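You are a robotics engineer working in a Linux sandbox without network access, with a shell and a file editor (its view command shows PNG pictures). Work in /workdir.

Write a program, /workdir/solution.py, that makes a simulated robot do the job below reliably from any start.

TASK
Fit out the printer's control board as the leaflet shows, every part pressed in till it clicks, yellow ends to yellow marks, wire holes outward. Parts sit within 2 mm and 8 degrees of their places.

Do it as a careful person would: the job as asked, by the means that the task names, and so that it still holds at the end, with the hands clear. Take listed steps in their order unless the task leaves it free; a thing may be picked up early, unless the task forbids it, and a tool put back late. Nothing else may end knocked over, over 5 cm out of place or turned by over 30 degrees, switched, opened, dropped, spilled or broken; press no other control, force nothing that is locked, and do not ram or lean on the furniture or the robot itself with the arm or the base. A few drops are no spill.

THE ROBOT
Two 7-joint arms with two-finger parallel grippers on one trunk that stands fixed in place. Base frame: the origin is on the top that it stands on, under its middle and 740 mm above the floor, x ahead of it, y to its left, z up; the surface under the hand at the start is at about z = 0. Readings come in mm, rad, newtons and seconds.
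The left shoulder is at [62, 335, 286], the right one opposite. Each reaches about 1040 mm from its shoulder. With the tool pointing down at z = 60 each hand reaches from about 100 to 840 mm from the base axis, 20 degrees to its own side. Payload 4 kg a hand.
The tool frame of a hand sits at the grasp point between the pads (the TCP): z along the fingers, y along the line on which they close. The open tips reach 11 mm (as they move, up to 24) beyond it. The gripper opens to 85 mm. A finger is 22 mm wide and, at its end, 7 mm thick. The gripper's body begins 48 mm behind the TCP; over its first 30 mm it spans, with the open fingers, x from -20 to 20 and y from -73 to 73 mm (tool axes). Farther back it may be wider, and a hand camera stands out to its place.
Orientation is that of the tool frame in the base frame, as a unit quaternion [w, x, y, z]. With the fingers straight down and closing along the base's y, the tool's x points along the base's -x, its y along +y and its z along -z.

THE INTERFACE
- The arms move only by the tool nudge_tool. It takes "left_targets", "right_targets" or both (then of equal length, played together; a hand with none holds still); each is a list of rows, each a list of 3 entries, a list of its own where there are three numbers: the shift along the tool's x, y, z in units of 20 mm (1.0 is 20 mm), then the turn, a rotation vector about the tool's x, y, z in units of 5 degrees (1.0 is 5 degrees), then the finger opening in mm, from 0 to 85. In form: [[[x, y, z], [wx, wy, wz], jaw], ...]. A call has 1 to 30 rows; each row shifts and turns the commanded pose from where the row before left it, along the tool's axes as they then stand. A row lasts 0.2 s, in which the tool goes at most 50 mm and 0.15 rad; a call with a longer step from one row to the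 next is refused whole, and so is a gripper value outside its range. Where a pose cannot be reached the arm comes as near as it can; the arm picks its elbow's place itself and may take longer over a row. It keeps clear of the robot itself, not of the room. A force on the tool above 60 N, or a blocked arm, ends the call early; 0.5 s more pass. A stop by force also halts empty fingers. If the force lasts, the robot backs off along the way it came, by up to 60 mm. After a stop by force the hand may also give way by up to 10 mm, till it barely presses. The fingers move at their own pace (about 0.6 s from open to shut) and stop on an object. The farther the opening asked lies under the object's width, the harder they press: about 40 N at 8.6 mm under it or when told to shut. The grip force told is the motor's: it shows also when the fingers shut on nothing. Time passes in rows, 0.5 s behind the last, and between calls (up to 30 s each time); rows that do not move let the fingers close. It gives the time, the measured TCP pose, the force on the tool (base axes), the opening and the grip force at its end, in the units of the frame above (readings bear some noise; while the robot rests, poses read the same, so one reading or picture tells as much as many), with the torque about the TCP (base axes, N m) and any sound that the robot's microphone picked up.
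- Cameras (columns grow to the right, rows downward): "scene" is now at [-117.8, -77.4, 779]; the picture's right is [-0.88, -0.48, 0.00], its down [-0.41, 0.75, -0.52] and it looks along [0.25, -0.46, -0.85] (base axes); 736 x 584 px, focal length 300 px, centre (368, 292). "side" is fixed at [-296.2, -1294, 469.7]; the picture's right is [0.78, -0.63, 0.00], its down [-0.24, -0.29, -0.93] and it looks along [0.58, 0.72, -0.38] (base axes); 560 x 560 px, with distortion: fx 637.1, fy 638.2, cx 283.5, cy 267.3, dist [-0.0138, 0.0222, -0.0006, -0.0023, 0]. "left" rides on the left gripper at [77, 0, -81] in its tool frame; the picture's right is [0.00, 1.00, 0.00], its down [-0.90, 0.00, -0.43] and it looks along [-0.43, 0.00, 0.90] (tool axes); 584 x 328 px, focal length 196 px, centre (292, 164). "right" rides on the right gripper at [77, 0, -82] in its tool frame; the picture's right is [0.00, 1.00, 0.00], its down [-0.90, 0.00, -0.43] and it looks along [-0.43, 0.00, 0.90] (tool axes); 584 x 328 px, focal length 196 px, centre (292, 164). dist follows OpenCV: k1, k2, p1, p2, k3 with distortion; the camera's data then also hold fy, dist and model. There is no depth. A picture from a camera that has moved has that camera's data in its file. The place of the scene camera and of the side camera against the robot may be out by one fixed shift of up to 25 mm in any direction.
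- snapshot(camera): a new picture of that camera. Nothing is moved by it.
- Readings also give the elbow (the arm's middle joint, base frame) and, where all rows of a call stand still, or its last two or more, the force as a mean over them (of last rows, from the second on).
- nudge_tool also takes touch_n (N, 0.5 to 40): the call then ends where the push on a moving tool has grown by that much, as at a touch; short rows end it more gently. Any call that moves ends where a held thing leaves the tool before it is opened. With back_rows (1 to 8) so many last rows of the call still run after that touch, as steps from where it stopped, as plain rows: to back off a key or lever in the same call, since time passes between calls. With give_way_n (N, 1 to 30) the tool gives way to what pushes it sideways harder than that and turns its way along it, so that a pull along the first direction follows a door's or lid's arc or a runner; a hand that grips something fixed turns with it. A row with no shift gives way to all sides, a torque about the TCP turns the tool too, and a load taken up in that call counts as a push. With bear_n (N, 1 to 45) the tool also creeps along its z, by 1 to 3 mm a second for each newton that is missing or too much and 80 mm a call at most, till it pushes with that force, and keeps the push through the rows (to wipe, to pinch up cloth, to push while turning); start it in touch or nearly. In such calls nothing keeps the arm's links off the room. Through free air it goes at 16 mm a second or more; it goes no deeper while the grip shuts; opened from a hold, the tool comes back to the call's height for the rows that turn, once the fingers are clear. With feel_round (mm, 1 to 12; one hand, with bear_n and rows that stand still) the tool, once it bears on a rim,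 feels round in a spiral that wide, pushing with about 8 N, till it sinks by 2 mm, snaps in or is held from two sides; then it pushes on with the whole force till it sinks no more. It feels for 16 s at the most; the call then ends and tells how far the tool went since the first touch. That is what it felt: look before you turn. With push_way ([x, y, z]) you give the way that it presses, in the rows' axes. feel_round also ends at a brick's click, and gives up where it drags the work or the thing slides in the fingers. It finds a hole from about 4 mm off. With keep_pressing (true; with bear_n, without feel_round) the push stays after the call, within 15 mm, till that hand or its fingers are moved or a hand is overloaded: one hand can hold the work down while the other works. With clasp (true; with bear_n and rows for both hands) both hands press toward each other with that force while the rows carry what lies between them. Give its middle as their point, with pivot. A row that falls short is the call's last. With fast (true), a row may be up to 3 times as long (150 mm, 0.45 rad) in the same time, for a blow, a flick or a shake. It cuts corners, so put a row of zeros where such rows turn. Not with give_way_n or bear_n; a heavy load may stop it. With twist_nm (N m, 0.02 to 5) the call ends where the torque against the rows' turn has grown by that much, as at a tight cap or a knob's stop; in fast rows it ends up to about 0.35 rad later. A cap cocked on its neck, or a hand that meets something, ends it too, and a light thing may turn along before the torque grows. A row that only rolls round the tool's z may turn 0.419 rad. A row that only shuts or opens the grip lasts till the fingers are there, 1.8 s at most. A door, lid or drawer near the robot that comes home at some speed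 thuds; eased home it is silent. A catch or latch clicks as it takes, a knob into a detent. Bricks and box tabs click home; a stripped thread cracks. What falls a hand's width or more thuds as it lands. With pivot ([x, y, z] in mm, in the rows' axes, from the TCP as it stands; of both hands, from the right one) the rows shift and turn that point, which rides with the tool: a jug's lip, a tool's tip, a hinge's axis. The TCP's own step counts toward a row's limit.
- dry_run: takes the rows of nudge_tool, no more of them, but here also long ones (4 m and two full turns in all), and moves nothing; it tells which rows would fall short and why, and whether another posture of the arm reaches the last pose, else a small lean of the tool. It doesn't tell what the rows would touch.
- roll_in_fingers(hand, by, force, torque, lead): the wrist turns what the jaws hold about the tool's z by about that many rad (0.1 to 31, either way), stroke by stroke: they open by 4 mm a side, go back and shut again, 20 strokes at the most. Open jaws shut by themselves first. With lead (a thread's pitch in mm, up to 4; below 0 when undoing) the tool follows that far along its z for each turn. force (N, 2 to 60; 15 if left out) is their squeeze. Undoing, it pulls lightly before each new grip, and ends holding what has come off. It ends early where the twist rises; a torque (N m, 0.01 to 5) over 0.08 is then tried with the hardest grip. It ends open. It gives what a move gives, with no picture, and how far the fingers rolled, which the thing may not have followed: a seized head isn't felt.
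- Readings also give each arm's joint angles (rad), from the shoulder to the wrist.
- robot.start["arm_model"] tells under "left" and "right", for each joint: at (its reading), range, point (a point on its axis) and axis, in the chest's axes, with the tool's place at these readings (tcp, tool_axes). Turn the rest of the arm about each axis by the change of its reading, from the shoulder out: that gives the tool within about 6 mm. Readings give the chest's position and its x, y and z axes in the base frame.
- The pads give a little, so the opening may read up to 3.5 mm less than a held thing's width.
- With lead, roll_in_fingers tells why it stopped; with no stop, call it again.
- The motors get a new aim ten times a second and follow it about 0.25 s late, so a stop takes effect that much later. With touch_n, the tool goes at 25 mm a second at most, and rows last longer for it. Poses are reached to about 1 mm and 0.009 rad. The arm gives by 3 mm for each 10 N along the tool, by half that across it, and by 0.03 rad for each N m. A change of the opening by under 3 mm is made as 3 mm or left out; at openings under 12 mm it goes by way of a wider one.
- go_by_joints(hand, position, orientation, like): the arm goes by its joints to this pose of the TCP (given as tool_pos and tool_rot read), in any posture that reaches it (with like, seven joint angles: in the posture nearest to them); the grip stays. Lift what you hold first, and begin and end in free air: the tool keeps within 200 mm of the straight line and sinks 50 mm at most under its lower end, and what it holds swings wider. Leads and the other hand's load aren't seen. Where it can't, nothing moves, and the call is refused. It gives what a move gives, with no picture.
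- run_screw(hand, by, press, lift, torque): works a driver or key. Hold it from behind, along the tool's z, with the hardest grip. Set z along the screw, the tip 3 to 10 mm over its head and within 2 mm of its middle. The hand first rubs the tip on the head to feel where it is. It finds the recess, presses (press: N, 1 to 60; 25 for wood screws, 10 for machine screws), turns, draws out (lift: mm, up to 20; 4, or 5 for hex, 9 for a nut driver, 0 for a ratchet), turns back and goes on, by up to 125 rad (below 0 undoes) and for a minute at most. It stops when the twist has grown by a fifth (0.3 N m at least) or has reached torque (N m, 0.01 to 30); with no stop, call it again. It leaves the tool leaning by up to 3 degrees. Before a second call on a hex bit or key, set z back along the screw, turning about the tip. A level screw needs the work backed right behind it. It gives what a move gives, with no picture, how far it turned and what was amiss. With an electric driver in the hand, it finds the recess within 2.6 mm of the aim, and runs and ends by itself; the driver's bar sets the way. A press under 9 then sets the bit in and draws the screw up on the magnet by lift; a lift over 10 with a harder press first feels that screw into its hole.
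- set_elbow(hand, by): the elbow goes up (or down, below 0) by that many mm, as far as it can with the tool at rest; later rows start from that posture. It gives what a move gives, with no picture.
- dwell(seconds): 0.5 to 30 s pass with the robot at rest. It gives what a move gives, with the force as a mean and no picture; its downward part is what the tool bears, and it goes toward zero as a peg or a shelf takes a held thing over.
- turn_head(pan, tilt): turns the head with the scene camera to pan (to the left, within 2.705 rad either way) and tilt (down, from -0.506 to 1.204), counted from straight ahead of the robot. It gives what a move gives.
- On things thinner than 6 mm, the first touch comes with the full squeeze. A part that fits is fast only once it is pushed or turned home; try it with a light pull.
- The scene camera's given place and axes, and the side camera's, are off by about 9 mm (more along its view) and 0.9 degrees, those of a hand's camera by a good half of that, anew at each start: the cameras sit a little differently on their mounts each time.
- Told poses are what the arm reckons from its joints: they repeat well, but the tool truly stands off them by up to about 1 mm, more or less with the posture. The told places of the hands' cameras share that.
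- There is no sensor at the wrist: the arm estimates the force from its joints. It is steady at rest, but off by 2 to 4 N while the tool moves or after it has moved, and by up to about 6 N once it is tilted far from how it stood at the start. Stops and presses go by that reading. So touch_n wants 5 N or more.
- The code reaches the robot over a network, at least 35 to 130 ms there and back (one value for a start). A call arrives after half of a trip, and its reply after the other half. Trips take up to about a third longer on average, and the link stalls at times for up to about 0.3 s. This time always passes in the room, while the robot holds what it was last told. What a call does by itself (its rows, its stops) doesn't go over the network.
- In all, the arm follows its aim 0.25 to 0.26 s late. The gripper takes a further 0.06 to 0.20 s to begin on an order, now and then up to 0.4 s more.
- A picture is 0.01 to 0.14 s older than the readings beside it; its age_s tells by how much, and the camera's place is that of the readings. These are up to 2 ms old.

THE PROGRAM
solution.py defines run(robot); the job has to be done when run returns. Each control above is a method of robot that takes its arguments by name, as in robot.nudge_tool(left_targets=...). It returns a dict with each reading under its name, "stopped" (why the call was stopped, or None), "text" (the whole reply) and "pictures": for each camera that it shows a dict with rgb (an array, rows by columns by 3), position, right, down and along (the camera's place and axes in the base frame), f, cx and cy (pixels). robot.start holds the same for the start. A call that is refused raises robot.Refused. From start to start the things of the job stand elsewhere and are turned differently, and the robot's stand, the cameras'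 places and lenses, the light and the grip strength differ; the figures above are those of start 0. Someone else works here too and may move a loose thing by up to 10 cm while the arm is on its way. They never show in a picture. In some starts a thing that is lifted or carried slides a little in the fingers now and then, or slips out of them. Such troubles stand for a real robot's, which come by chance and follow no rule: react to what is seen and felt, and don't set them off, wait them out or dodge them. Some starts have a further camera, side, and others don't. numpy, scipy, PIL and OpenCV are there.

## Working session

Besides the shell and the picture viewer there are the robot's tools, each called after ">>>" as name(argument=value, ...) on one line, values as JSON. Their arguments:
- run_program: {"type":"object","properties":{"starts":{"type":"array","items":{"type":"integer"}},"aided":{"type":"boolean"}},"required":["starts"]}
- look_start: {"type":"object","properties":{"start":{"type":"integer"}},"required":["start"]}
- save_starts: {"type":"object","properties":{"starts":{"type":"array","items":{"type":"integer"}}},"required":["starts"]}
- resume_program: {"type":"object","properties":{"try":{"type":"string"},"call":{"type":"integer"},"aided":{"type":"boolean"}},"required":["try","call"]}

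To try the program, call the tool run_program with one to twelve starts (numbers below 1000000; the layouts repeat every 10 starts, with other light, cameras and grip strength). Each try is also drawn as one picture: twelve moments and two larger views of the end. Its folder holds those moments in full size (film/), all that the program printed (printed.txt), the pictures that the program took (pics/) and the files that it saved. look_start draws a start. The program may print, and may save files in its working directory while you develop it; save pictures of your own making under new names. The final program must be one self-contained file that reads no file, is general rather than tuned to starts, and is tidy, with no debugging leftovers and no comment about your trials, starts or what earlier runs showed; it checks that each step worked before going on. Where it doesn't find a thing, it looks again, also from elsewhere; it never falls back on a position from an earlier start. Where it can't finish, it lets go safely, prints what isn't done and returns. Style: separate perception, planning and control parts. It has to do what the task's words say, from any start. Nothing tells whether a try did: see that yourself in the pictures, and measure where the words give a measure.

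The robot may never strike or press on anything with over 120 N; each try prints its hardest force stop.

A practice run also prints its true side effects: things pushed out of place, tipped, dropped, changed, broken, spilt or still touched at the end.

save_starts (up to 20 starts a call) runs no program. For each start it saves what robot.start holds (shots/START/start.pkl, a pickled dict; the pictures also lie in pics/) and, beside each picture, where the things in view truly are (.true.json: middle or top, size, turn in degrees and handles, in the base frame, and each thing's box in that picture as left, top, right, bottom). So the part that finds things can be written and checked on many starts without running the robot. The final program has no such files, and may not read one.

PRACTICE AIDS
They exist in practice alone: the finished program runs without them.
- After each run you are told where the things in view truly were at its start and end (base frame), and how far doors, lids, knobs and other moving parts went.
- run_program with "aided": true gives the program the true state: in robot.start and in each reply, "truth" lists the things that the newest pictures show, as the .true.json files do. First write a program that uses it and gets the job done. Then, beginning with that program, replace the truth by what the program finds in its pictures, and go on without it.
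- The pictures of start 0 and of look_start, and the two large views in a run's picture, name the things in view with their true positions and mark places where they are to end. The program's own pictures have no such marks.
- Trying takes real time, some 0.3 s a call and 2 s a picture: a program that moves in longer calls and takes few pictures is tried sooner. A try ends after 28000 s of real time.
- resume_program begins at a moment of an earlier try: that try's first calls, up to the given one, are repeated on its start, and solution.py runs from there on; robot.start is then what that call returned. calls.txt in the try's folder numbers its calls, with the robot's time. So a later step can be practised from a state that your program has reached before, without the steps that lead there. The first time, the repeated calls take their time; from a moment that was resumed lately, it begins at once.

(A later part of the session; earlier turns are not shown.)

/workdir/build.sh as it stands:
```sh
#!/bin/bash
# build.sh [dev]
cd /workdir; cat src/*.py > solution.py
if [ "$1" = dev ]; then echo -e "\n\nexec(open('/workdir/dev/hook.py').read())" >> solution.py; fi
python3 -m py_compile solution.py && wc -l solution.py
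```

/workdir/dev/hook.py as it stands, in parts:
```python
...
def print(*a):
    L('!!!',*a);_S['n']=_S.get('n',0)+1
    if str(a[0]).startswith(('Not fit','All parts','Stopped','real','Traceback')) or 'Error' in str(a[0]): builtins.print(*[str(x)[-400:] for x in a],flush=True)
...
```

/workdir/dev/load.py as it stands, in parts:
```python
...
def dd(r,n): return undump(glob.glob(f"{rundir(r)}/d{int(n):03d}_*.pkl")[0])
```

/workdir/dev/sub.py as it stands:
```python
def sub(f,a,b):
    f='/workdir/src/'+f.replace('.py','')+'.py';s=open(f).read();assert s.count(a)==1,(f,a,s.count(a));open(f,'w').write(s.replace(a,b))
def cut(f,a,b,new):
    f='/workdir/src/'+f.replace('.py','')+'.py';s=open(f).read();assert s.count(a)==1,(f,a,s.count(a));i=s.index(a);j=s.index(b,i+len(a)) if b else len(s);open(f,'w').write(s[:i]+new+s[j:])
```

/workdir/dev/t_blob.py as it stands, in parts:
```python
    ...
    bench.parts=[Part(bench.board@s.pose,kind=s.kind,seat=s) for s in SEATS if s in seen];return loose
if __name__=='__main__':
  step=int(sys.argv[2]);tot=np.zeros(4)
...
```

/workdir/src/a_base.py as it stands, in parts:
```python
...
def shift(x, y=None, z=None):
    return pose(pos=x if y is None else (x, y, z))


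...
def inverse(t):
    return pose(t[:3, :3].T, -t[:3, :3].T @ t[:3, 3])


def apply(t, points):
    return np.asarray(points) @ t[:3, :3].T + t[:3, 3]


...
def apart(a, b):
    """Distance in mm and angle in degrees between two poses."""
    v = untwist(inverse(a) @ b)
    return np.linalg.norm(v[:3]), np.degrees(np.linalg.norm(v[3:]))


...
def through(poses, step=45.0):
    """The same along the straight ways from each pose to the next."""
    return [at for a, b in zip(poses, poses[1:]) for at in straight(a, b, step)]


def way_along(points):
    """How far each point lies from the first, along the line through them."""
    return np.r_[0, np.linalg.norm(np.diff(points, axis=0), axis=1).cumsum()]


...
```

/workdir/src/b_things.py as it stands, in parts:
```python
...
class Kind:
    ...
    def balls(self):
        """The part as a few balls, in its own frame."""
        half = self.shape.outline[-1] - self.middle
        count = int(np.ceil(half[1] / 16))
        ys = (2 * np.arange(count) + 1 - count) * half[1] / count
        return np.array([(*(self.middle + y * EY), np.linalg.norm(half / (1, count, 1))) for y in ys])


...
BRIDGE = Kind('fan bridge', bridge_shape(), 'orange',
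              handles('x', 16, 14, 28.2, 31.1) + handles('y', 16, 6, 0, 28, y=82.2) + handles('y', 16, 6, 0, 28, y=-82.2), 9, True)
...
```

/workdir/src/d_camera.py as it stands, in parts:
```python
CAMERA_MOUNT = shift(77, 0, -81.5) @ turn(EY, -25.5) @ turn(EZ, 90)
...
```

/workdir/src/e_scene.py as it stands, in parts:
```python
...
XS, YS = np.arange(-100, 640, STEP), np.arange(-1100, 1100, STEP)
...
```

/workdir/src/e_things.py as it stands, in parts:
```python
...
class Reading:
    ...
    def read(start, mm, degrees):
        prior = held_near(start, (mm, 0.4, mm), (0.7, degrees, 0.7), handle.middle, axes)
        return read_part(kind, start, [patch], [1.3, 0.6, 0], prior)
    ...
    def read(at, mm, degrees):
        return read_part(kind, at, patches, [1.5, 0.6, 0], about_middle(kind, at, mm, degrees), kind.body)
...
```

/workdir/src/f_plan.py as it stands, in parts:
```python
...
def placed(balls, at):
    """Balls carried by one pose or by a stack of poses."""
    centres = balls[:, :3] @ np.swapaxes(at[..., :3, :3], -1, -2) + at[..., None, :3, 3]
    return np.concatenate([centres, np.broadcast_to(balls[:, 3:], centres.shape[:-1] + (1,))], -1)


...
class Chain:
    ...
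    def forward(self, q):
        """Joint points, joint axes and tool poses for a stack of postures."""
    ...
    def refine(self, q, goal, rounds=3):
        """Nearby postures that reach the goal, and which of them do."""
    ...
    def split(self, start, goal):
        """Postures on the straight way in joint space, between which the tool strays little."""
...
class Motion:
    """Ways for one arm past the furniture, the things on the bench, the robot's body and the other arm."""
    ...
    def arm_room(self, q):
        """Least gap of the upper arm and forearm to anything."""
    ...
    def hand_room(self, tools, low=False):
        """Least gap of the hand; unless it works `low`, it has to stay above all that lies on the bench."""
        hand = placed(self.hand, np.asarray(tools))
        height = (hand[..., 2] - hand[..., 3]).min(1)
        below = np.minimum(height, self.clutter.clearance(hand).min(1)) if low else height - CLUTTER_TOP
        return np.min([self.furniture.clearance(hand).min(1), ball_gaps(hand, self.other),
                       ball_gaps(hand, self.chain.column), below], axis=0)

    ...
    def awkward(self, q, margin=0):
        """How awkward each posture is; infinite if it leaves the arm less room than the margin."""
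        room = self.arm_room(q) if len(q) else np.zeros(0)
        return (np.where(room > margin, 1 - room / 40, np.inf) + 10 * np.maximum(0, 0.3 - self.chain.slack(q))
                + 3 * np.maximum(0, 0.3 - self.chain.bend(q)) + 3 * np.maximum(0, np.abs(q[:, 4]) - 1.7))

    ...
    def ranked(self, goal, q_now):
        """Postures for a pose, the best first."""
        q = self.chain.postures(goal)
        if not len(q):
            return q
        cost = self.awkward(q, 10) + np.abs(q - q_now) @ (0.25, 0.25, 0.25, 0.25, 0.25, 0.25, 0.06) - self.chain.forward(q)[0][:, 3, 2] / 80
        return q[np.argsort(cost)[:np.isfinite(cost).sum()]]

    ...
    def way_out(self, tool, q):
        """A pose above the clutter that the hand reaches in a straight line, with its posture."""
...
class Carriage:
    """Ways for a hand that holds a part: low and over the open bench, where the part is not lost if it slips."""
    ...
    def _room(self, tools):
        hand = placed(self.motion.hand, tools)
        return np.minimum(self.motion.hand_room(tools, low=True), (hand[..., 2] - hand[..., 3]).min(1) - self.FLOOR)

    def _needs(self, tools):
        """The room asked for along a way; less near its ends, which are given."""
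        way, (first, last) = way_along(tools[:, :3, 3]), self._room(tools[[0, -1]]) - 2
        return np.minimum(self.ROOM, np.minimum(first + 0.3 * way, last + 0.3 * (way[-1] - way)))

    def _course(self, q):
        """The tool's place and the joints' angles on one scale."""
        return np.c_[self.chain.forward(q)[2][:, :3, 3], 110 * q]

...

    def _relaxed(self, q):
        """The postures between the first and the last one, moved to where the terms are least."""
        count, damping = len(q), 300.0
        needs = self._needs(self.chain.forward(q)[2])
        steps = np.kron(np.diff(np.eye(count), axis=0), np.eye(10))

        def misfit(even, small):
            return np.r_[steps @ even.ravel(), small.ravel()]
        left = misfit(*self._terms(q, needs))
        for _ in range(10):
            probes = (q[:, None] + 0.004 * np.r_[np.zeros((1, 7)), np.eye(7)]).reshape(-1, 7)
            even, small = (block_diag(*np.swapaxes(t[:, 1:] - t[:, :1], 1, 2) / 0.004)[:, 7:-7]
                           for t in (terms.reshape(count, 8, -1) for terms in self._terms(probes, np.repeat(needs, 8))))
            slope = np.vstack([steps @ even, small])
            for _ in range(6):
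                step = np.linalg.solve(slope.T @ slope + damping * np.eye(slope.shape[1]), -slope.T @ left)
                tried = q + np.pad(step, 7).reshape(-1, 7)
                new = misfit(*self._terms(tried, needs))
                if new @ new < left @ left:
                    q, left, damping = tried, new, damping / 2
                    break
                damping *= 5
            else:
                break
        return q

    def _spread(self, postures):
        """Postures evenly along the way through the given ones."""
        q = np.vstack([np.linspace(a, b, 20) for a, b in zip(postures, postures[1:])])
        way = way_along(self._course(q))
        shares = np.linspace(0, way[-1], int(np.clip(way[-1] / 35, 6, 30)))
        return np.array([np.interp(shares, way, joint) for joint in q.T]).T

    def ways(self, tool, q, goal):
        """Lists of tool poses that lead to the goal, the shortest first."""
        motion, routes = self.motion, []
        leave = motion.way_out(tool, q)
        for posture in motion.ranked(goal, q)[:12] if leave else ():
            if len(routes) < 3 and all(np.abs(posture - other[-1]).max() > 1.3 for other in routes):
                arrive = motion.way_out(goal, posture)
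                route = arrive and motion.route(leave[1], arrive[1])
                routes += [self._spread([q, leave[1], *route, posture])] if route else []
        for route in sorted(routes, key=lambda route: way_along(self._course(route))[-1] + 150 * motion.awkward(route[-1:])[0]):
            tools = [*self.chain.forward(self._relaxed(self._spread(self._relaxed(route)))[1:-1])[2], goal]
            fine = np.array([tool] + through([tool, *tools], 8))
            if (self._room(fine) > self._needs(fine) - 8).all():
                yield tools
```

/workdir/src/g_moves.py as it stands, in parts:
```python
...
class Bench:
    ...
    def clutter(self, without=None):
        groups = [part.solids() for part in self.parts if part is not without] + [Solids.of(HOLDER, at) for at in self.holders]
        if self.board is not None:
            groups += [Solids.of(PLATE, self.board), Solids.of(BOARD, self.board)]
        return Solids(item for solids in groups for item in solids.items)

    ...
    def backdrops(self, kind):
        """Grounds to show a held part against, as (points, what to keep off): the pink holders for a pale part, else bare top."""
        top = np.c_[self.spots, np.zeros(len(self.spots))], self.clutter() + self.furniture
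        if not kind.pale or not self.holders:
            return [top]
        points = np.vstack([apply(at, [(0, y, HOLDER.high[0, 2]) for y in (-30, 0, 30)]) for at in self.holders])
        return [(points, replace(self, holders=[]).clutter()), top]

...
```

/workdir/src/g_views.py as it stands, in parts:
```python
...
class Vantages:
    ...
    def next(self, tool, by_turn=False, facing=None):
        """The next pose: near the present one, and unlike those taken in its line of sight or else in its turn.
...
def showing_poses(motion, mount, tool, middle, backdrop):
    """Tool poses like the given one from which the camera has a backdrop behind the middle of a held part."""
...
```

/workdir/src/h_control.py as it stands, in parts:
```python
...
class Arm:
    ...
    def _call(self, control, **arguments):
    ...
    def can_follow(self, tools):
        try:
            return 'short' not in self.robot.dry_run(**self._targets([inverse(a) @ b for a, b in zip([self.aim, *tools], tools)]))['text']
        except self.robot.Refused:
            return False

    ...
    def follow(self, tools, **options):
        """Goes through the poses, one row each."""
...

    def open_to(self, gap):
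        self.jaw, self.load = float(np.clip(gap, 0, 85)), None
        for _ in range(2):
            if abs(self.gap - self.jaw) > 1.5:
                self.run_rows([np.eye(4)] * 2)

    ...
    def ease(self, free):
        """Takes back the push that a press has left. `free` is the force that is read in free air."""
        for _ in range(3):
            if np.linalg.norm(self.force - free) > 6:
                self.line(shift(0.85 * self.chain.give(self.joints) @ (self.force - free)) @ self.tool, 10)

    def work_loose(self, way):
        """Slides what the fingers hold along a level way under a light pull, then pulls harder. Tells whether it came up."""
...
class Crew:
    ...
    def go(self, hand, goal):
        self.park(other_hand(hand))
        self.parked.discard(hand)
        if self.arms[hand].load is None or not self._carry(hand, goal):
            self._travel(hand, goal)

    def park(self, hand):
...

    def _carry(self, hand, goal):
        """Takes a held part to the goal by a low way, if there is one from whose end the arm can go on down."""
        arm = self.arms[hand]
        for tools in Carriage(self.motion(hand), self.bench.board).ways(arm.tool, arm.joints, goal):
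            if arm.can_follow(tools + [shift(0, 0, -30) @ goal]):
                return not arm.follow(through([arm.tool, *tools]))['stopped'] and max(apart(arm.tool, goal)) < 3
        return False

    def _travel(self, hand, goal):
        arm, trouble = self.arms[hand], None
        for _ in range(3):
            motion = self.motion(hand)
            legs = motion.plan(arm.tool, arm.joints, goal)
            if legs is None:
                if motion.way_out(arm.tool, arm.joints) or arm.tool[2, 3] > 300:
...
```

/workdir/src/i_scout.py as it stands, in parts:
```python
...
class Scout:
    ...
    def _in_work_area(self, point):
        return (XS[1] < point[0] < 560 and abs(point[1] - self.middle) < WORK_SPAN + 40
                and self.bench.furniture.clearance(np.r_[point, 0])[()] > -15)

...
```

```bash
cd /workdir && cat > dev/t_fol.py <<'EOF'
from load import *
bench,motions,costs,part,seat,m=dd('28.33',156)
mo=motions['right'];ch=mo.chain
t0=shift(0,0,45)@m.start@m.grasp.tool;goal=shift(0,0,25)@m.end@m.grasp.tool
held=inverse(m.grasp.tool)
M=Motion(ch,bench.furniture,bench.clutter(part),mo.other,12,placed(BRIDGE.balls(),held))
print(t0[:3,3],goal[:3,3])
for q in M.ranked(t0,np.zeros(7))[:12:2]:
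    print('start',q.round(1))
    for tools in Carriage(M,bench.board).ways(t0,q,goal):
        qq=q;out=[]
        for t in through([t0,*tools]):
            qq=ch.refine(qq,t)[0];out.append(qq[0])
        out=np.array(out);r=M.arm_room(out);i=np.linalg.norm(ch.forward(out)[2][:,:3,3]-(103.6,-654.3,66.4),axis=1)
        print('   ',len(out),'min room',r.min().round(),'at',i.argmin(),i.min().round(),out[i.argmin()].round(1),'end',out[-1].round(1));break
EOF
dev/py dev/t_fol.py
```

```text
[ 322.17 -399.21   92.57] [  53.21 -683.57   46.6 ]
start [-0.2  0.6  0.   2.   0.1  1.   0.1]
    56 min room 26.0 at 53 56.0 [ 4.9  1.1 -0.4  1.6  0.8  1.6 -3. ] end [ 5.   1.2 -0.4  1.6  0.9  1.6 -3.1]
start [-0.5  0.6 -0.4  2.   0.3  1.1 -0.2]
    31 min room 31.0 at 29 37.0 [-0.5  1.2  0.7  1.6  0.1  1.2 -2.2] end [-0.6  1.3  0.8  1.6  0.1  1.2 -2.3]
start [-0.7  0.8 -0.8  2.   0.6  1.2 -0.5]
    39 min room 33.0 at 37 61.0 [-0.4  1.4  1.1  1.7 -0.3  1.1 -1.9] end [-0.4  1.5  1.1  1.7 -0.3  1.2 -1.9]
start [-0.9  1.  -1.2  2.   0.7  1.4 -0.7]
    32 min room 28.0 at 29 8.0 [-0.9  1.   0.   1.7  0.5  1.4 -2.6] end [-0.9  1.1  0.2  1.6  0.6  1.3 -2.8]
start [-2.6 -0.9 -1.9  2.  -0.6  1.3  1. ]
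    45 min room -41.0 at 39 33.0 [-3.5 -1.7 -1.5  1.7 -0.7  1.6 -1. ] end [-3.5 -1.9 -1.4  1.6 -0.8  1.6 -1.4]
start [-0.9  1.2 -1.4  2.   0.9  1.6 -0.9]
    33 min room 29.0 at 29 13.0 [-1.1  1.  -0.3  1.6  0.7  1.6 -2.8] end [-1.1  1.1 -0.2  1.6  0.8  1.5 -3. ]
```

```bash
cd /workdir && grep -n "DRY\|REFUSED" runs/028*/log.txt | cut -c1-260; grep -ln "set_elbow" runs/*/solution.py runs/*/calls.txt | head; cat src/a_base.py | sed -n 1,94p; python3 - <<'EOF'
import pickle
s=pickle.load(open('/workdir/shots/0/start.pkl','rb'));print(s['arm_model']['right']['range'])
EOF
```

```text
runs/028_start31/log.txt:352:    REFUSED go_by_joints it found no way there; nothing moved
runs/028_start33/log.txt:450:    REFUSED go_by_joints it found no way there; nothing moved
runs/028_start49/log.txt:518:    REFUSED go_by_joints it found no way there; nothing moved
runs/028_start49/log.txt:598:    REFUSED go_by_joints it found no way there; nothing moved
runs/028_start49/log.txt:688:    REFUSED go_by_joints it found no way there; nothing moved
runs/028_start49/log.txt:691:    REFUSED go_by_joints it found no way there; nothing moved
"""Fits out the printer's control board: drivers, fuses, relay, radio, terminal blocks, fan bridge.

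Parts of the program, in order: geometry, shapes of the things, perception, planning, control.
Lengths are in mm. A pose is a 4x4 matrix; a part's own z points up when it sits on the board.
"""
import contextlib
import functools
import itertools
from dataclasses import dataclass, field, replace

import cv2
import numpy as np
from scipy import ndimage
from scipy.linalg import block_diag
from scipy.optimize import least_squares
from scipy.spatial import ConvexHull
from scipy.spatial.transform import Rotation

# ======================================================================================
# Geometry
# ======================================================================================

EX, EY, EZ = np.eye(3)


def pose(rot=None, pos=(0, 0, 0)):
    out = np.eye(4)
    if rot is not None:
        out[:3, :3] = rot
    out[:3, 3] = pos
    return out


def shift(x, y=None, z=None):
    return pose(pos=x if y is None else (x, y, z))


def turn(axis, degrees):
    return pose(Rotation.from_rotvec(np.asarray(axis, float) * np.radians(degrees)).as_matrix())


def inverse(t):
    return pose(t[:3, :3].T, -t[:3, :3].T @ t[:3, 3])


def apply(t, points):
    return np.asarray(points) @ t[:3, :3].T + t[:3, 3]


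def twist(v):
    """The pose of a small motion: a shift, then a rotation vector."""
    return pose(Rotation.from_rotvec(v[3:]).as_matrix(), v[:3])


def untwist(t):
    return np.r_[t[:3, 3], Rotation.from_matrix(t[:3, :3]).as_rotvec()]


def apart(a, b):
    """Distance in mm and angle in degrees between two poses."""
    v = untwist(inverse(a) @ b)
    return np.linalg.norm(v[:3]), np.degrees(np.linalg.norm(v[3:]))


def blend(a, b, share):
    rot = Rotation.from_matrix(a[:3, :3].T @ b[:3, :3]).as_rotvec()
    return pose(a[:3, :3] @ Rotation.from_rotvec(rot * share).as_matrix(),
                a[:3, 3] + share * (b[:3, 3] - a[:3, 3]))


def straight(a, b, step=45.0):
    """Poses along the straight way from a to b, `step` mm or its like in turn apart."""
    mm, degrees = apart(a, b)
    count = int(max(mm, degrees * 5.6) / step) + 1
    return [blend(a, b, (i + 1) / count) for i in range(count)]


def through(poses, step=45.0):
    """The same along the straight ways from each pose to the next."""
    return [at for a, b in zip(poses, poses[1:]) for at in straight(a, b, step)]


def way_along(points):
    """How far each point lies from the first, along the line through them."""
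    return np.r_[0, np.linalg.norm(np.diff(points, axis=0), axis=1).cumsum()]


def unit(v):
    return v / np.linalg.norm(v)


def tool_pointing(azimuth, lean):
    """Tool with its camera on the side `azimuth`; lean > 0 tips the wrist toward the camera."""
    return turn(EZ, azimuth) @ turn(EY, lean) @ turn(EX, 180)
[[-3.05433, 3.05433], [-2.19911, 2.19911], [-3.05433, 3.05433], [0.03491, 2.53073], [-3.05433, 3.05433], [-2.04204, 2.04204], [-3.05433, 3.05433]]
```

```bash
cd /workdir && cat > dev/t_car.py <<'EOF'
from load import *
import re,sys
CASES=[]
for f in sorted(glob.glob('/workdir/runs/028_start*/log.txt')):
    n=None
    for l in open(f):
        if l.startswith(' MOVE d'): n=int(l.split()[1][1:4]);first=True
        if 'CARRY' in l:
            if 'False' in l and first: CASES.append(('28.'+f.split('start')[1].split('/')[0],n,eval(l[l.index('['):])))
            first=False
def setup(run,n,q):
    bench,motions,costs,part,seat,m=dd(run,n);mo=motions[m.hand];ch=mo.chain;held=inverse(m.grasp.tool)
    M=Motion(ch,bench.furniture,bench.clutter(part),mo.other,m.grasp.handle.width,placed(part.kind.balls(),held))
    t0=shift(0,0,45)@m.start@m.grasp.tool;q=ch.refine(np.array(q),t0,6)[0][0]
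    bench.parts.remove(part)
    if m.seat: goal=next(t for g in bench.backdrops(part.kind) for t in showing_poses(M,CAMERA_MOUNT,shift(0,0,60)@m.end@m.grasp.tool,apply(held,part.kind.middle),g))
    else: goal=shift(0,0,25)@m.end@m.grasp.tool
    return bench,M,t0,q,goal
if __name__=='__main__':
  for run,n,q in CASES:
    bench,M,t0,q,goal=setup(run,n,q);C=Carriage(M,bench.board)
    print(run,n,t0[:3,3],q,'->',goal[:3,3],'leave',M.way_out(t0,q) is not None,'room',M.hand_room([t0],True),M.arm_room(q),'ranked',len(M.ranked(goal,q)))
    _r=C._room
    def room(tools):
        r=_r(tools)
        if len(tools)>2 and sys._getframe(1).f_code.co_name=='ways':
            C._room=_r;d=r-C._needs(tools);C._room=room;i=d.argmin();print('    way',len(tools),'worst',d[i].round(1),'at',i,tools[i,:3,3],'room',r[i].round(1),'top',tools[:,2,3].max().round())
        return r
    C._room=room
    print('   ways',len(list(C.ways(t0,q,goal))))
EOF
dev/py dev/t_car.py
```

```text
28.32 55 [144.63 -39.91  69.99] [ 0.76  0.84 -0.07  1.87 -0.46  1.16 -3.47] -> [ 116.37 -108.23   95.31] leave True room [33.27] [40.] ranked 17
    way 160 worst -2.0 at 46 [135.39 -53.72  69.55] room 16.3 top 95.0
    way 162 worst -1.2 at 62 [133.47 -58.37  74.03] room 18.8 top 95.0
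    way 223 worst -10.7 at 195 [  33.46 -170.59  108.06] room 9.3 top 182.0
   ways 2
28.33 50 [  90.73 -136.17   71.69] [2.16 0.65 0.02 2.36 0.63 0.79 0.13] -> [383.31 -86.39  92.08] leave True room [23.42] [10.2] ranked 13
    way 276 worst -6.0 at 46 [  57.8  -145.35   89.37] room 14.0 top 172.0
    way 211 worst -5.3 at 32 [  54.07 -170.5    95.04] room 14.7 top 96.0
    way 198 worst -4.0 at 81 [182.25 -86.32  91.71] room 16.0 top 95.0
   ways 3
28.33 156 [ 322.17 -399.21   92.57] [ 0.61  1.01  1.34  2.01 -0.69  1.34  1.09] -> [  53.21 -683.57   46.6 ] leave True room [24.13] [40.] ranked 15
    way 151 worst -5.1 at 15 [ 305.14 -434.46   95.46] room 14.9 top 97.0
    way 201 worst -1.6 at 115 [  80.14 -782.25   67.78] room 18.4 top 187.0
    way 265 worst -91.3 at 102 [ -42.92 -262.38  179.44] room -71.3 top 231.0
   ways 2
28.49 21 [  42.95 -173.35   66.82] [ 2.47  1.1  -0.48  2.3   0.82  1.26  2.66] -> [ 335.33 -254.86   97.65] leave True room [35.57] [23.13] ranked 24
    way 205 worst -12.0 at 89 [  92.16 -172.75   82.6 ] room 8.0 top 98.0
    way 206 worst -46.1 at 93 [  75.64 -180.3    81.79] room -26.1 top 98.0
    way 273 worst -29.5 at 185 [  72.41 -168.01   80.91] room -9.5 top 171.0
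   ways 0
28.49 62 [  89.96 -206.72   71.74] [ 2.38  0.81 -0.02  2.41 -2.63 -0.84 -0.06] -> [ 359.13 -231.19   98.33] leave True room [29.98] [27.9] ranked 23
    way 187 worst -40.5 at 47 [ 115.11 -111.96   80.12] room -20.5 top 98.0
    way 190 worst -6.5 at 163 [ 270.21 -217.66  104.47] room 13.5 top 110.0
    way 256 worst -33.7 at 23 [ 129.67 -176.07   89.97] room -13.7 top 326.0
   ways 1
28.49 70 [  89.9  -206.69   71.68] [ 2.69  0.85  0.41  2.42  0.22  0.73 -2.79] -> [ 359.13 -231.19   98.33] leave True room [29.72] [40.] ranked 23
    way 149 worst -7.5 at 134 [ 272.99 -215.02  104.79] room 12.5 top 109.0
    way 158 worst -51.3 at 51 [ 106.34 -182.8    77.76] room -31.3 top 111.0
    way 217 worst -39.4 at 51 [  80.31 -168.46   81.09] room -19.4 top 167.0
   ways 1
```

```bash
cd /workdir && cat > /tmp/e.py <<'EOF'
exec(open('/workdir/dev/sub.py').read())
sub('f_plan','''    def _relaxed(self, q):
        """The postures between the first and the last one, moved to where the terms are least."""
        count, damping = len(q), 300.0
''','''    def _shortfall(self, q):
        """By how much the hand lacks room, at the worst, where it goes straight from posture to posture."""
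        tools = self.chain.forward(q)[2]
        tools = np.array([tools[0]] + through(tools, 8))
        return (self._needs(tools) - self._room(tools)).max()

    def _relaxed(self, q, warily):
        """The postures between the first and the last one, moved to where the terms are least; `warily`, by free ways only."""
        count, damping = len(q), 300.0
''')
sub('f_plan','''                if new @ new < left @ left:
''','''                if new @ new < left @ left and not (warily and self._shortfall(tried) > max(self._shortfall(q), 6)):
''')
cut('f_plan','''    def ways(self, tool, q, goal):''',None,'''    def ways(self, tool, q, goal):
        """Stacks of postures that lead to the goal, the shortest first."""
        motion, routes = self.motion, []
        leave = motion.way_out(tool, q)
        for posture in motion.ranked(goal, q)[:12] if leave else ():
            if len(routes) < 3 and all(np.abs(posture - other[-1]).max() > 1.3 for other in routes):
                arrive = motion.way_out(goal, posture)
                route = arrive and motion.route(leave[1], arrive[1])
                routes += [self._spread([q, leave[1], *route, posture])] if route else []
        routes.sort(key=lambda route: way_along(self._course(route))[-1] + 150 * motion.awkward(route[-1:])[0])
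        for warily, route in itertools.product((False, True), routes):
            route = self._relaxed(self._spread(self._relaxed(route, warily)), warily)
            if self._shortfall(route) < 8 and motion.arm_room(route).min() > min(motion.arm_room(q)[0], 10) - 8:
                yield route
''')
sub('h_control','''    def _carry(self, hand, goal):
        """Takes a held part to the goal by a low way, if there is one from whose end the arm can go on down."""
        arm = self.arms[hand]
        for tools in Carriage(self.motion(hand), self.bench.board).ways(arm.tool, arm.joints, goal):
            if arm.can_follow(tools + [shift(0, 0, -30) @ goal]):
                return not arm.follow(through([arm.tool, *tools]))['stopped'] and max(apart(arm.tool, goal)) < 3
        return False
''','''    def _carry(self, hand, goal):
        """Takes a held part to the goal by a low way, if there is one from whose end the arm can go on down."""
        arm = self.arms[hand]
        for route in Carriage(self.motion(hand), self.bench.board).ways(arm.tool, arm.joints, goal):
            points, _, tools = arm.chain.forward(route[1:])
            tools[-1] = goal
            if arm.can_follow([*tools, shift(0, 0, -30) @ goal]):
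                for stage in np.array_split(np.arange(len(tools)), len(tools) // 7 + 1):
                    if arm.follow(through([arm.tool, *tools[stage]]))['stopped']:
                        return False
                    arm.hold_elbow_up(points[stage[-1], 3, 2])
                return max(apart(arm.tool, goal)) < 3
        return False
''')
sub('h_control','''    def open_to(self, gap):''','''    def hold_elbow_up(self, height):
        """In rows the arm picks its elbow's place itself; this lifts the elbow where it has sunk far under a height."""
        sunk = height - self.chain.forward(self.joints)[0][0, 3, 2]
        if sunk > 45:
            self._call('set_elbow', hand=self.hand, by=float(sunk))

    def open_to(self, gap):''')
sub('i_scout','(XS[1] < point[0] < 560','(-65 < point[0] < 560')
EOF
python3 /tmp/e.py && ./build.sh dev && cat >> dev/t_car.py <<'EOF'
EOF
python3 - <<'EOF'
s=open('/workdir/dev/t_car.py').read()
s=s[:s.index("    _r=C._room")]+'''    _rel=C._relaxed
    def rel(q,w):
        t=time.time();r=_rel(q,w);T=M.chain.forward(r)[2];print('    ',w,len(r),'short %.1f -> %.1f'%(C._shortfall(q),C._shortfall(r)),'top',M.chain.forward(q)[2][:,2,3].max().round(),T[:,2,3].max().round(),'arm',M.arm_room(r).min().round(),'%.1fs'%(time.time()-t));return r
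    C._relaxed=rel
    print('   ways',len(list(C.ways(t0,q,goal))))
'''
open('/workdir/dev/t_car.py','w').write(s)
EOF
dev/py dev/t_car.py
```

```text
3473 solution.py
28.32 55 [144.63 -39.91  69.99] [ 0.76  0.84 -0.07  1.87 -0.46  1.16 -3.47] -> [ 116.37 -108.23   95.31] leave True room [33.27] [40.] ranked 17
     False 12 short -2.0 -> 1.0 top 140.0 95.0 arm 40.0 0.4s
     False 10 short 1.4 -> 2.0 top 95.0 95.0 arm 40.0 0.2s
     False 14 short -2.0 -> 2.5 top 157.0 95.0 arm 40.0 0.4s
     False 11 short 2.0 -> 1.2 top 95.0 95.0 arm 40.0 0.4s
     False 30 short -2.0 -> 9.3 top 322.0 184.0 arm 27.0 1.0s
     False 30 short 8.7 -> 10.7 top 188.0 182.0 arm 25.0 1.0s
     True 12 short -2.0 -> 1.0 top 140.0 95.0 arm 40.0 1.2s
     True 10 short 1.4 -> 1.9 top 95.0 95.0 arm 40.0 1.4s
     True 14 short -2.0 -> 2.5 top 157.0 95.0 arm 40.0 1.2s
     True 11 short 2.0 -> 1.3 top 95.0 95.0 arm 40.0 1.4s
     True 30 short -2.0 -> 5.8 top 322.0 229.0 arm 26.0 2.9s
     True 30 short 5.6 -> 6.0 top 227.0 219.0 arm 27.0 2.7s
   ways 5
28.33 50 [  90.73 -136.17   71.69] [2.16 0.65 0.02 2.36 0.63 0.79 0.13] -> [383.31 -86.39  92.08] leave True room [23.42] [10.2] ranked 13
     False 30 short -2.0 -> 8.4 top 294.0 169.0 arm 10.0 1.0s
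     False 30 short 7.5 -> 6.0 top 170.0 172.0 arm 10.0 1.0s
     False 30 short -2.0 -> 3.7 top 627.0 110.0 arm 10.0 1.0s
     False 22 short 4.8 -> 5.3 top 109.0 96.0 arm 10.0 0.7s
     False 30 short -2.0 -> 11.1 top 688.0 97.0 arm 10.0 1.0s
     False 25 short 10.7 -> 4.0 top 92.0 95.0 arm 10.0 0.7s
     True 30 short -2.0 -> 4.8 top 294.0 202.0 arm 10.0 3.5s
     True 30 short 4.4 -> 5.6 top 202.0 187.0 arm 10.0 3.6s
     True 30 short -2.0 -> 2.1 top 627.0 308.0 arm 10.0 2.9s
     True 28 short 2.0 -> 6.0 top 306.0 221.0 arm 10.0 2.7s
     True 30 short -2.0 -> 6.0 top 688.0 594.0 arm 10.0 6.0s
     True 30 short 5.2 -> 5.2 top 593.0 593.0 arm 10.0 0.7s
   ways 6
28.33 156 [ 322.17 -399.21   92.57] [ 0.61  1.01  1.34  2.01 -0.69  1.34  1.09] -> [  53.21 -683.57   46.6 ] leave True room [24.13] [40.] ranked 15
     False 25 short -2.0 -> 23.6 top 209.0 172.0 arm 30.0 0.8s
     False 21 short 22.7 -> 5.1 top 171.0 97.0 arm 30.0 0.7s
     False 30 short -2.0 -> 4.8 top 350.0 198.0 arm 40.0 1.0s
     False 30 short 6.3 -> 1.6 top 198.0 187.0 arm 40.0 0.9s
     False 30 short -2.0 -> 93.8 top 653.0 241.0 arm 25.0 1.1s
     False 30 short 93.6 -> 91.3 top 251.0 231.0 arm 26.0 1.1s
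     True 25 short -2.0 -> 6.0 top 209.0 183.0 arm 40.0 2.6s
     True 22 short 7.1 -> 7.1 top 182.0 182.0 arm 40.0 0.5s
     True 30 short -2.0 -> 3.4 top 350.0 212.0 arm 30.0 3.4s
     True 30 short 4.2 -> 5.3 top 213.0 202.0 arm 30.0 2.9s
     True 30 short -2.0 -> 6.0 top 653.0 462.0 arm 17.0 4.6s
     True 30 short 4.8 -> 6.0 top 463.0 459.0 arm 18.0 4.2s
   ways 5
28.49 21 [  42.95 -173.35   66.82] [ 2.47  1.1  -0.48  2.3   0.82  1.26  2.66] -> [ 335.33 -254.86   97.65] leave True room [35.57] [23.13] ranked 24
     False 30 short -2.0 -> 19.6 top 416.0 98.0 arm 23.0 0.6s
     False 17 short 17.5 -> 12.0 top 98.0 98.0 arm 21.0 0.4s
     False 30 short -2.0 -> 12.2 top 402.0 98.0 arm 23.0 0.6s
     False 18 short 11.3 -> 46.1 top 98.0 98.0 arm 23.0 0.4s
     False 30 short -2.0 -> 13.2 top 306.0 182.0 arm 23.0 0.7s
     False 30 short 14.1 -> 29.5 top 182.0 171.0 arm 19.0 0.6s
     True 30 short -2.0 -> 3.2 top 416.0 182.0 arm 23.0 1.8s
     True 19 short 3.2 -> 5.8 top 182.0 100.0 arm 23.0 1.5s
     True 30 short -2.0 -> 2.3 top 402.0 215.0 arm 23.0 1.8s
     True 22 short 2.3 -> 4.0 top 208.0 100.0 arm 20.0 1.3s
     True 30 short -2.0 -> 3.9 top 306.0 221.0 arm 23.0 2.4s
     True 30 short 6.2 -> 4.8 top 222.0 191.0 arm 23.0 2.1s
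   ways 3
28.49 62 [  89.96 -206.72   71.74] [ 2.38  0.81 -0.02  2.41 -2.63 -0.84 -0.06] -> [ 359.13 -231.19   98.33] leave True room [29.98] [27.9] ranked 23
     False 30 short -2.0 -> 31.2 top 269.0 98.0 arm 27.0 0.9s
     False 26 short 30.5 -> 40.5 top 98.0 98.0 arm 25.0 0.8s
     False 30 short -2.0 -> 23.5 top 550.0 111.0 arm 25.0 0.9s
     False 20 short 20.9 -> 6.5 top 109.0 110.0 arm 23.0 0.6s
     False 30 short -2.0 -> 21.9 top 536.0 326.0 arm 26.0 1.1s
     False 30 short 23.7 -> 33.7 top 327.0 326.0 arm 24.0 1.0s
     True 30 short -2.0 -> 2.9 top 269.0 189.0 arm 27.0 2.5s
     True 30 short 3.6 -> 4.2 top 189.0 117.0 arm 25.0 2.2s
     True 30 short -2.0 -> 4.3 top 550.0 153.0 arm 27.0 2.5s
     True 21 short 4.8 -> 5.9 top 152.0 137.0 arm 26.0 2.4s
     True 30 short -2.0 -> 5.2 top 536.0 392.0 arm 28.0 4.4s
     True 30 short 6.4 -> 6.4 top 392.0 392.0 arm 28.0 0.8s
   ways 4
28.49 70 [  89.9  -206.69   71.68] [ 2.69  0.85  0.41  2.42  0.22  0.73 -2.79] -> [ 359.13 -231.19   98.33] leave True room [29.72] [40.] ranked 23
     False 26 short -2.0 -> 5.6 top 209.0 111.0 arm 23.0 0.8s
     False 22 short 7.4 -> 7.5 top 108.0 109.0 arm 23.0 0.7s
     False 30 short -2.0 -> 19.9 top 298.0 113.0 arm 25.0 0.9s
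     False 20 short 20.1 -> 51.3 top 108.0 111.0 arm 25.0 0.6s
     False 30 short -2.0 -> 15.6 top 380.0 163.0 arm 24.0 0.9s
     False 30 short 15.2 -> 39.4 top 173.0 167.0 arm 26.0 0.9s
     True 26 short -2.0 -> 5.2 top 209.0 175.0 arm 28.0 2.0s
     True 23 short 6.1 -> 5.9 top 174.0 155.0 arm 27.0 1.7s
     True 30 short -2.0 -> 4.6 top 298.0 158.0 arm 26.0 2.1s
     True 22 short 5.3 -> 6.0 top 156.0 115.0 arm 25.0 1.9s
     True 30 short -2.0 -> 4.7 top 380.0 324.0 arm 29.0 3.6s
     True 30 short 5.2 -> 4.5 top 324.0 312.0 arm 27.0 3.8s
   ways 4
```

```bash
cd /workdir && cat > /tmp/e.py <<'EOF'
exec(open('/workdir/dev/sub.py').read())
sub('h_control','''        if self.arms[hand].load is None or not self._carry(hand, goal):
            self._travel(hand, goal)
''','''        self._travel(hand, goal)
''')
sub('h_control','''        for _ in range(3):
            motion = self.motion(hand)
            legs''','''        for _ in range(3):
            if arm.load is not None and self._carry(hand, goal):
                return
            motion = self.motion(hand)
            legs''')
EOF
python3 /tmp/e.py && ./build.sh dev; sed -n 583,592p runs/028_start32/log.txt | cut -c1-200; cat src/c_fit.py src/d_camera.py
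```

```text
3474 solution.py
    #440 847 nu3 r [ 59.3 -61.4  22.5] F [0.1 0.8 0.8] g 22.9    grip<_take
    #441 849 nu5 r [ 59.3 -61.8  68.4] F [-0.8  3.8 -1.3] g 22.9    _lift<_take
    CARRY False 383mm 150deg 0.2s [0.5, 1.0, -0.0, 2.4, -1.2, 0.9, -2.9]
  NOWAY d062_way 0.2s
    #442 852 nu6 r [ 59.2 -61.7 108.2] F [-1.8  1.4 -0.8] g 22.9 {'touch_n': 10}   _lay_down<_bring
    #443 853 nu1 r [ 59.2 -86.9 124.7] F [-1.5  3.6  0.1] g 22.9    _lay_down<_bring
    #444 855 go r [ 45.  -99.9 279.8] F [-1.8  0.9  0.7] g 22.9    _g<swing
    #445 857 go r [186.6 -33.4 207.6] F [-1.8  1.5 -0.1] g 22.9    _g<swing
    #446 859 go r [358.2  49.4 259.4] F [-0.9  0.9  0.4] g 22.9    _g<swing
    #447 862 go r [389.7 -41.1 162.9] F [-1.3  0.9  0.4] g 22.9    _g<swing


# ======================================================================================
# Perception: drawing shapes and fitting them to pictures
# ======================================================================================

@dataclass
class View:
    """A picture, its camera's pose and what the hand was doing."""
    rgb: np.ndarray
    camera: np.ndarray
    f: float
    centre: np.ndarray
    blur: float = 0.7
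    tool: np.ndarray = None
    gap: float = 85.0
    hand: str = ''
    free: np.ndarray = None
    ground: np.ndarray = None
    dim: float = 1.0

    def project(self, points):
        p = apply(inverse(self.camera), points)
        return self.centre + self.f * p[..., :2] / np.maximum(p[..., 2:], 1.0)

    def shows(self, points):
        """Which of the points fall on free pixels of the picture."""
        u, v = np.rint(self.project(points)).astype(int).T
        h, w = self.free.shape
        inside = (u >= 0) & (u < w) & (v >= 0) & (v < h) & (apply(inverse(self.camera), points)[:, 2] > 20)
        return inside & (self.free[v.clip(0, h - 1), u.clip(0, w - 1)] > 0)

    def rays(self, pixels):
        p = (np.asarray(pixels, float) - self.centre) / self.f
        return np.concatenate([p, np.ones_like(p[..., :1])], -1) @ self.camera[:3, :3].T

    def on_plane(self, pixels, z):
        r = self.rays(pixels)
        return self.camera[:3, 3] + r * ((z - self.camera[2, 3]) / np.minimum(r[..., 2:], -1e-3))

    def window(self, points, margin):
        """The pixel box (left, top, right, bottom) around these points."""
        uv = self.project(points)
        size = self.rgb.shape[1::-1]
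        low = np.clip(np.floor(uv.min(0)) - margin, 0, size)
        high = np.clip(np.ceil(uv.max(0)) + margin, 0, size)
        return np.r_[low, high].astype(int)


def crop(image, window):
    return image[window[1]:window[3], window[0]:window[2]]


def smooth(image, sigma):
    return cv2.GaussianBlur(image, (0, 0), sigma, borderType=cv2.BORDER_REPLICATE).reshape(image.shape)


def is_board_green(rgb):
    return (rgb[..., 1] > 1.3 * rgb[..., 0]) & (rgb[..., 1] > 1.1 * rgb[..., 2])


def fill_in(image, weight, sigma):
    """Smooth estimate of the image from the pixels that carry weight."""
    stack = np.dstack([image * weight[..., None], weight]).astype(np.float32)
    small = cv2.resize(stack, None, fx=.25, fy=.25, interpolation=cv2.INTER_AREA)
    wide = cv2.resize(smooth(small, sigma), stack.shape[1::-1])
    stack = smooth(stack, sigma) + 0.01 * wide + 1e-6 * stack.mean((0, 1))
    return stack[..., :3] / np.maximum(stack[..., 3:], 1e-12)


def draw(view, window, bodies, fine=1):
    """Paints (shape, pose) bodies in order; gives face numbers per pixel and a table of the faces.

    A table row holds the body, the face's shade group, its material and its plane of inverse depth.
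    """
    ids = np.zeros(((window[3] - window[1]) * fine, (window[2] - window[0]) * fine), np.uint16)
    table = [(-1, 0, -1, 0, 0, 0)]
    origin = (view.centre - window[:2] + 0.5) * fine - 0.5
    for body, (shape, at) in enumerate(bodies):
        seen = inverse(view.camera) @ at
        eye = inverse(seen)[:3, 3]
        corners = apply(seen, shape.corners)
        uv = origin + view.f * fine * corners[..., :2] / np.maximum(corners[..., 2:], 1.0)
        shown = (corners[..., 2].min(1) > 5) & (uv.max(1) > 0).all(1) & (uv.min(1) < ids.shape[::-1]).all(1)
        uv = (uv * 16).astype(np.float32)
        height = np.stack([eye - shape.low, eye - shape.high], -1).reshape(-1, 6)
        facing = (height * (-1, 1, -1, 1, -1, 1) > 0.01) & shape.has_face
        for box in shape.back_to_front(eye):
            if not shown[box]:
                continue
            hull = None
            if shape.hulls[box] is not None:
                p = apply(seen, shape.hulls[box])
                hull = cv2.convexHull(((origin + view.f * fine * p[:, :2] / p[:, 2:]) * 16).astype(np.float32))
            for face in np.flatnonzero(facing[box]):
                polygon = uv[box, FACE_CORNERS[face]]
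                if hull is not None:
                    polygon = cv2.intersectConvexConvex(polygon, hull)[1]
                    if polygon is None:
                        continue
                cv2.fillConvexPoly(ids, np.rint(polygon).astype(np.int32), len(table), cv2.LINE_8, 4)
                table.append((body, 1 + 1000 * body + 6 * shape.group[box] + face, shape.material[box],
                              *(-seen[:3, face // 2] / height[box, face])))
    return ids, np.array(table)


class Comparison:
    """A drawing of bodies, coloured to match a window of a picture, and what is left over."""

    def __init__(self, view, window, bodies, soften=0.0, fine=3, true_colours=False):
        self.view, self.window, self.bodies = view, window, bodies
        self.sigma = float(np.hypot(view.blur, soften))
        image = np.ascontiguousarray(crop(view.rgb, window))
        self.image = smooth(image, soften) if soften else image
        ids, self.table = draw(view, window, bodies, fine)
        self.ids = ids[fine // 2::fine, fine // 2::fine]
        _, first, label = np.unique(self.table[:, 1], return_index=True, return_inverse=True)
        self.materials = self.table[first, 2].astype(int)
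        h, w, k = *image.shape[:2], len(first)
        cell = (np.arange(h * fine)[:, None] // fine * w + np.arange(w * fine) // fine) * k
        cover = np.bincount((cell + label[ids]).ravel(), minlength=h * w * k).astype(np.float32)
        self.cover = smooth(cover.reshape(h, w, k), self.sigma) / fine ** 2
        self.trust = np.clip(1 - 4 * self.cover[..., self.materials == MATERIAL['any']].sum(-1), 0, 1)
        if view.free is not None:
            self.trust = self.trust * crop(view.free, window)
        self._colour(true_colours)

    def _colour(self, true_colours):
        """Flat colours for the faces; smooth ones for the background and the circuit board."""
        self.drawn = np.zeros_like(self.image)
        flat = (self.materials >= 0) & (self.materials != MATERIAL['pcb'])
        for ground in (self.materials < 0, self.materials == MATERIAL['pcb']):
            if ground.any():
                share = self.cover[..., ground].sum(-1)
                pure = np.clip(share * 25 - 24, 0, 1) * self.trust
                if self.view.ground is not None:
                    pure = pure * (crop(self.view.ground, self.window) if ground[0] else is_board_green(self.image))
                self.drawn += share[..., None] * fill_in(self.image, pure + 1e-9, 2 + self.sigma)
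        a = self.cover.reshape(-1, len(flat))[:, flat]
        rows = np.flatnonzero(a.sum(1) > 0.02)
        rest = (self.image - self.drawn).reshape(-1, 3)[rows]
        usual = COLOURS[self.materials[flat]] * 0.8
        weight = self.trust.ravel()[rows]
        colours = usual
        for _ in range(2):
            aw = a[rows].T * weight
            colours = np.linalg.solve(aw @ a[rows] + 0.3 * np.eye(len(usual)), aw @ rest + 0.3 * usual)
            weight = self.trust.ravel()[rows] / (1 + ((rest - a[rows] @ colours) ** 2).sum(1) / 0.5 ** 2)
        if true_colours:
            colours = nearest_shade(colours, self.materials[flat], self.view.dim)
        self.colours = dict(zip(np.flatnonzero(flat), colours))
        self.drawn += (a @ colours.astype(np.float32)).reshape(self.image.shape)
        self.left = self.image - self.drawn
        self.error = (self.left ** 2).sum(-1)

    def cost(self, scale=0.3):
        return float((np.log1p(self.error / scale ** 2) * self.trust).sum())

    def mean_cost(self):
        return self.cost() / (self.trust.sum() + 1e-3)

    def rays(self):
        h, w = self.ids.shape
        return np.meshgrid((np.arange(w) + self.window[0] - self.view.centre[0]) / self.view.f,
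                           (np.arange(h) + self.window[1] - self.view.centre[1]) / self.view.f)

    def nearness(self, body):
        """The inverse depth of one body's pixels; zero elsewhere."""
        u, v = self.rays()
        plane = (self.table[:, 3:] * (self.table[:, :1] == body))[self.ids]
        return (plane[..., 0] * u + plane[..., 1] * v + plane[..., 2]).astype(np.float32)

    def normal_equations(self, body, scale=0.25):
        """For a small motion of one body, in its own frame."""
        (u, v), near = self.rays(), self.nearness(body)
        near = cv2.dilate(near, np.ones((2 * int(1.5 * self.sigma + 1) + 1,) * 2, np.uint8))
        du, dv = (cv2.Sobel(self.drawn, cv2.CV_32F, i, 1 - i, ksize=1) / 2 for i in (1, 0))
        use = (near > 0) & ((du ** 2 + dv ** 2).sum(-1) > (0.03 / self.sigma) ** 2) & (self.trust > 0)
        u, v, near, du, dv = u[use], v[use], near[use], du[use], dv[use]
        to_body = inverse(self.bodies[body][1]) @ self.view.camera
        points = apply(to_body, np.c_[u, v, np.ones_like(u)] / near[:, None])
        slope = np.stack([du, dv, -du * u[:, None] - dv * v[:, None]], -1)
        slope = -(self.view.f * near)[:, None, None] * slope @ to_body[:3, :3].T
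        jacobian = np.concatenate([slope, np.cross(points[:, None], slope)], -1).reshape(-1, 6)
        weight = np.repeat(self.trust[use] / (scale ** 2 + self.error[use]), 3) / max(1.0, self.sigma ** 2)
        weighted = jacobian.T * weight
        return weighted @ jacobian, weighted @ self.left[use].ravel()


def about_point(point):
    """Takes a small motion of a pose to the shift of one of its points and the turn."""
    carry = np.eye(6)
    carry[:3, 3:] = np.cross(point, np.eye(3))
    return carry


def least_doubt(shape, at, view):
    """The covariance that one view leaves of a pose however sharp it is: widest along the line of sight."""
    middle = shape.outline.mean(0)
    sight = apply(inverse(at), view.camera[:3, 3]) - middle
    doubt = np.diag([0.002 * np.linalg.norm(sight)] * 3 + [0.35 / shape.radius] * 3) ** 2
    doubt[:3, :3] += np.outer(sight, sight) * (0.25 / shape.radius) ** 2
    back = about_point(-middle)
    return back @ doubt @ back.T


def fit_pose(shape, start, views, softens, prior, scenery=(), windows=None, **options):
    """Refines a shape's pose in the views. prior(pose) gives an offset and its stiffness.

    Returns the pose, its information matrix (in the shape's frame) and the last comparisons.
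    """
    at = start
    for soften in softens:
        for _ in range(4):
            info, pull, seen = np.zeros((6, 6)), np.zeros(6), []
            for i, view in enumerate(views):
                window = windows[i] if windows else view.window(apply(at, shape.outline), int(7 + 3 * soften))
                if min(window[2:] - window[:2]) < 8:
                    continue
                bodies = [*scenery, (shape, at)]
                seen.append(Comparison(view, window, bodies, soften, 2 if soften > 1 else 3, **options))
                h, g = seen[-1].normal_equations(len(bodies) - 1)
                damping = np.linalg.inv(np.eye(6) + h @ least_doubt(shape, at, view))
                info, pull = info + damping @ h, pull + damping @ g
            offset, held = prior(at)
            step = np.linalg.solve(info + held + np.diag([1e-2] * 3 + [1.0] * 3), pull - held @ offset)
            size = np.linalg.norm(step[:3]) + shape.radius * np.linalg.norm(step[3:])
            at = at @ twist(step * min(1, (3 + 3 * soften) / (size + 1e-9)))
            if size < 0.06 + 0.3 * soften:
                break
    return at, info, seen


def held_near(anchor, mm, degrees, about=(0, 0, 0), axes=np.eye(3)):
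    """A prior that holds the point `about` of a pose near `anchor`, by so much along and about the axes."""
    spread = np.r_[np.broadcast_to(mm, 3), np.radians(np.broadcast_to(degrees, 3))]
    carry = about_point(about)

    def prior(at):
        to_axes = np.kron(np.eye(2), axes.T @ at[:3, :3]) @ carry
        offset = -untwist(inverse(at @ shift(about)) @ anchor @ shift(about))
        return np.linalg.solve(carry, offset), to_axes.T @ np.diag(spread ** -2.0) @ to_axes
    return prior


CAMERA_MOUNT = shift(77, 0, -81.5) @ turn(EY, -25.5) @ turn(EZ, 90)
OPEN_ZONE = (-40, 330)


def tip_reach(gap):
    """How far the finger tips stand beyond the TCP; they swing on links of 57.5 mm."""
    return np.sqrt(57.5 ** 2 - (gap / 2 - 5.7) ** 2) - 33.0


def gripper_blocks(gap):
    """Convex blocks, in the tool frame, that cover the gripper as its camera sees it. The pads come first."""
    y, z = gap / 2, tip_reach(gap)

    def prism(x, *outline):
        return np.array([(side * x, *corner) for side in (-1, 1) for corner in outline])
    finger = [prism(11, (y, z), (y + 7, z), (y + 7, z - 38), (y, z - 38)),
              prism(7.5, (y + 6, z - 3), (y + 10, z - 4), (y + 14, z - 25), (y + 19, z - 42), (y + 6, z - 52)),
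              prism(13.5, (y + 2, z - 41), (y + 8, z - 34), (y + 28, z - 44), (y + 33, z - 50), (y + 4, z - 57)),
              prism(19.5, (y + 1, z - 44), (y + 8, z - 38), (y + 15, z - 45), (20, -84), (6, -80)),
              prism(8, (y + 21, z - 47), (y + 33, z - 45), (74 + y / 20, -72), (58, -95), (20, -80))]
    return [block * (1, side, 1) for block in finger for side in (1, -1)] + [prism(30, (-38, -62), (38, -62), (38, -90), (-38, -90))]


def clear_of_gripper(view, margin):
    """Mask of the pixels that the gripper leaves free."""
    hidden = np.zeros(view.rgb.shape[:2], np.uint8)
    for block in gripper_blocks(view.gap):
        cv2.fillConvexPoly(hidden, cv2.convexHull(np.rint(view.project(apply(view.tool, block))).astype(np.int32)), 1)
    return 1 - cv2.dilate(hidden, np.ones((2 * margin + 1,) * 2, np.uint8)).astype(np.float32)


def all_pixels(view):
    return np.dstack(np.meshgrid(*map(np.arange, view.rgb.shape[1::-1])))


def in_open_zone(view):
    """Mask of the pixels that look at the strip before the robot where no furniture stands."""
    x = view.on_plane(all_pixels(view), 0)[..., 0]
    return (x > OPEN_ZONE[0]) & (x < OPEN_ZONE[1])


def hide_balls(view, balls):
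    """Takes what the balls cover out of the view's free pixels."""
    rays = view.rays(all_pixels(view))
    rays /= np.linalg.norm(rays, axis=-1, keepdims=True)
    for *centre, radius in balls - np.r_[view.camera[:3, 3], 0]:
        view.free[rays @ centre > np.sqrt(max(np.dot(centre, centre) - radius ** 2, 900))] = 0


class HandCamera:
    """What has been found out about a hand's camera."""

    def __init__(self, hand):
        self.hand, self.mount, self.blur, self.calibrated = hand, CAMERA_MOUNT.copy(), 0.7, False
        self.grey, self.greys, self.shifts = np.full(3, 95.0), [], []

    def _tool_pose(self, picture, reading):
        """The camera's told pose is finer than the hand's, but off by a fixed shift in the hand and one in the base."""
        left, _, right = np.linalg.svd(np.c_[picture['right'], picture['down'], picture['along']])
        tool = pose(left @ right, picture['position']) @ inverse(CAMERA_MOUNT)
        self.shifts.append(np.c_[1.5 * tool[:3, :3], np.eye(3), (reading - tool)[:3, 3]])
        rows = np.vstack(self.shifts)
        both = least_squares(lambda x: np.r_[(rows[:, :6] @ x - rows[:, 6]) / 0.3, x], np.zeros(6), loss='soft_l1').x
        return shift(self.shifts[-1][:, :6] @ both) @ tool

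    def _find_grey(self, view):
        """The bench top's colour in a picture; exposure and light keep it near what it was in the others."""
        top = view.rgb[(view.free > 0) & in_open_zone(view) & (np.ptp(view.rgb, axis=-1) < 0.2 * view.rgb.max(-1))]
        settled = len(self.greys) > 2
        usual = np.median(self.greys, axis=0) if settled else self.grey
        top = top[top.mean(-1) > 0.62 * usual.mean() * settled]
        if len(top) < 8000:
            return usual
        self.greys.append(np.median(top, axis=0))
        return usual * np.clip(self.greys[-1].mean() / usual.mean(), 0.75, 1.35) if settled else self.greys[-1]

    def view(self, picture, tool_reading, gap, robot_balls):
        """The picture with its colours taken against the bench top's grey."""
        tool = self._tool_pose(picture, tool_reading)
        view = View(np.float32(picture['rgb']), tool @ self.mount, picture['f'],
                    np.array([picture['cx'], picture['cy']]) - 0.5, self.blur, tool, gap, self.hand)
        view.free = clear_of_gripper(view, 3)
        hide_balls(view, robot_balls)
        self.grey = self._find_grey(view)
        view.rgb /= np.float32(self.grey)
        return view

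    def revised(self, view):
        """An earlier view with the camera as it is known now."""
        view = replace(view, camera=view.tool @ self.mount, blur=self.blur)
        return replace(view, free=view.free * clear_of_gripper(view, 3))
```

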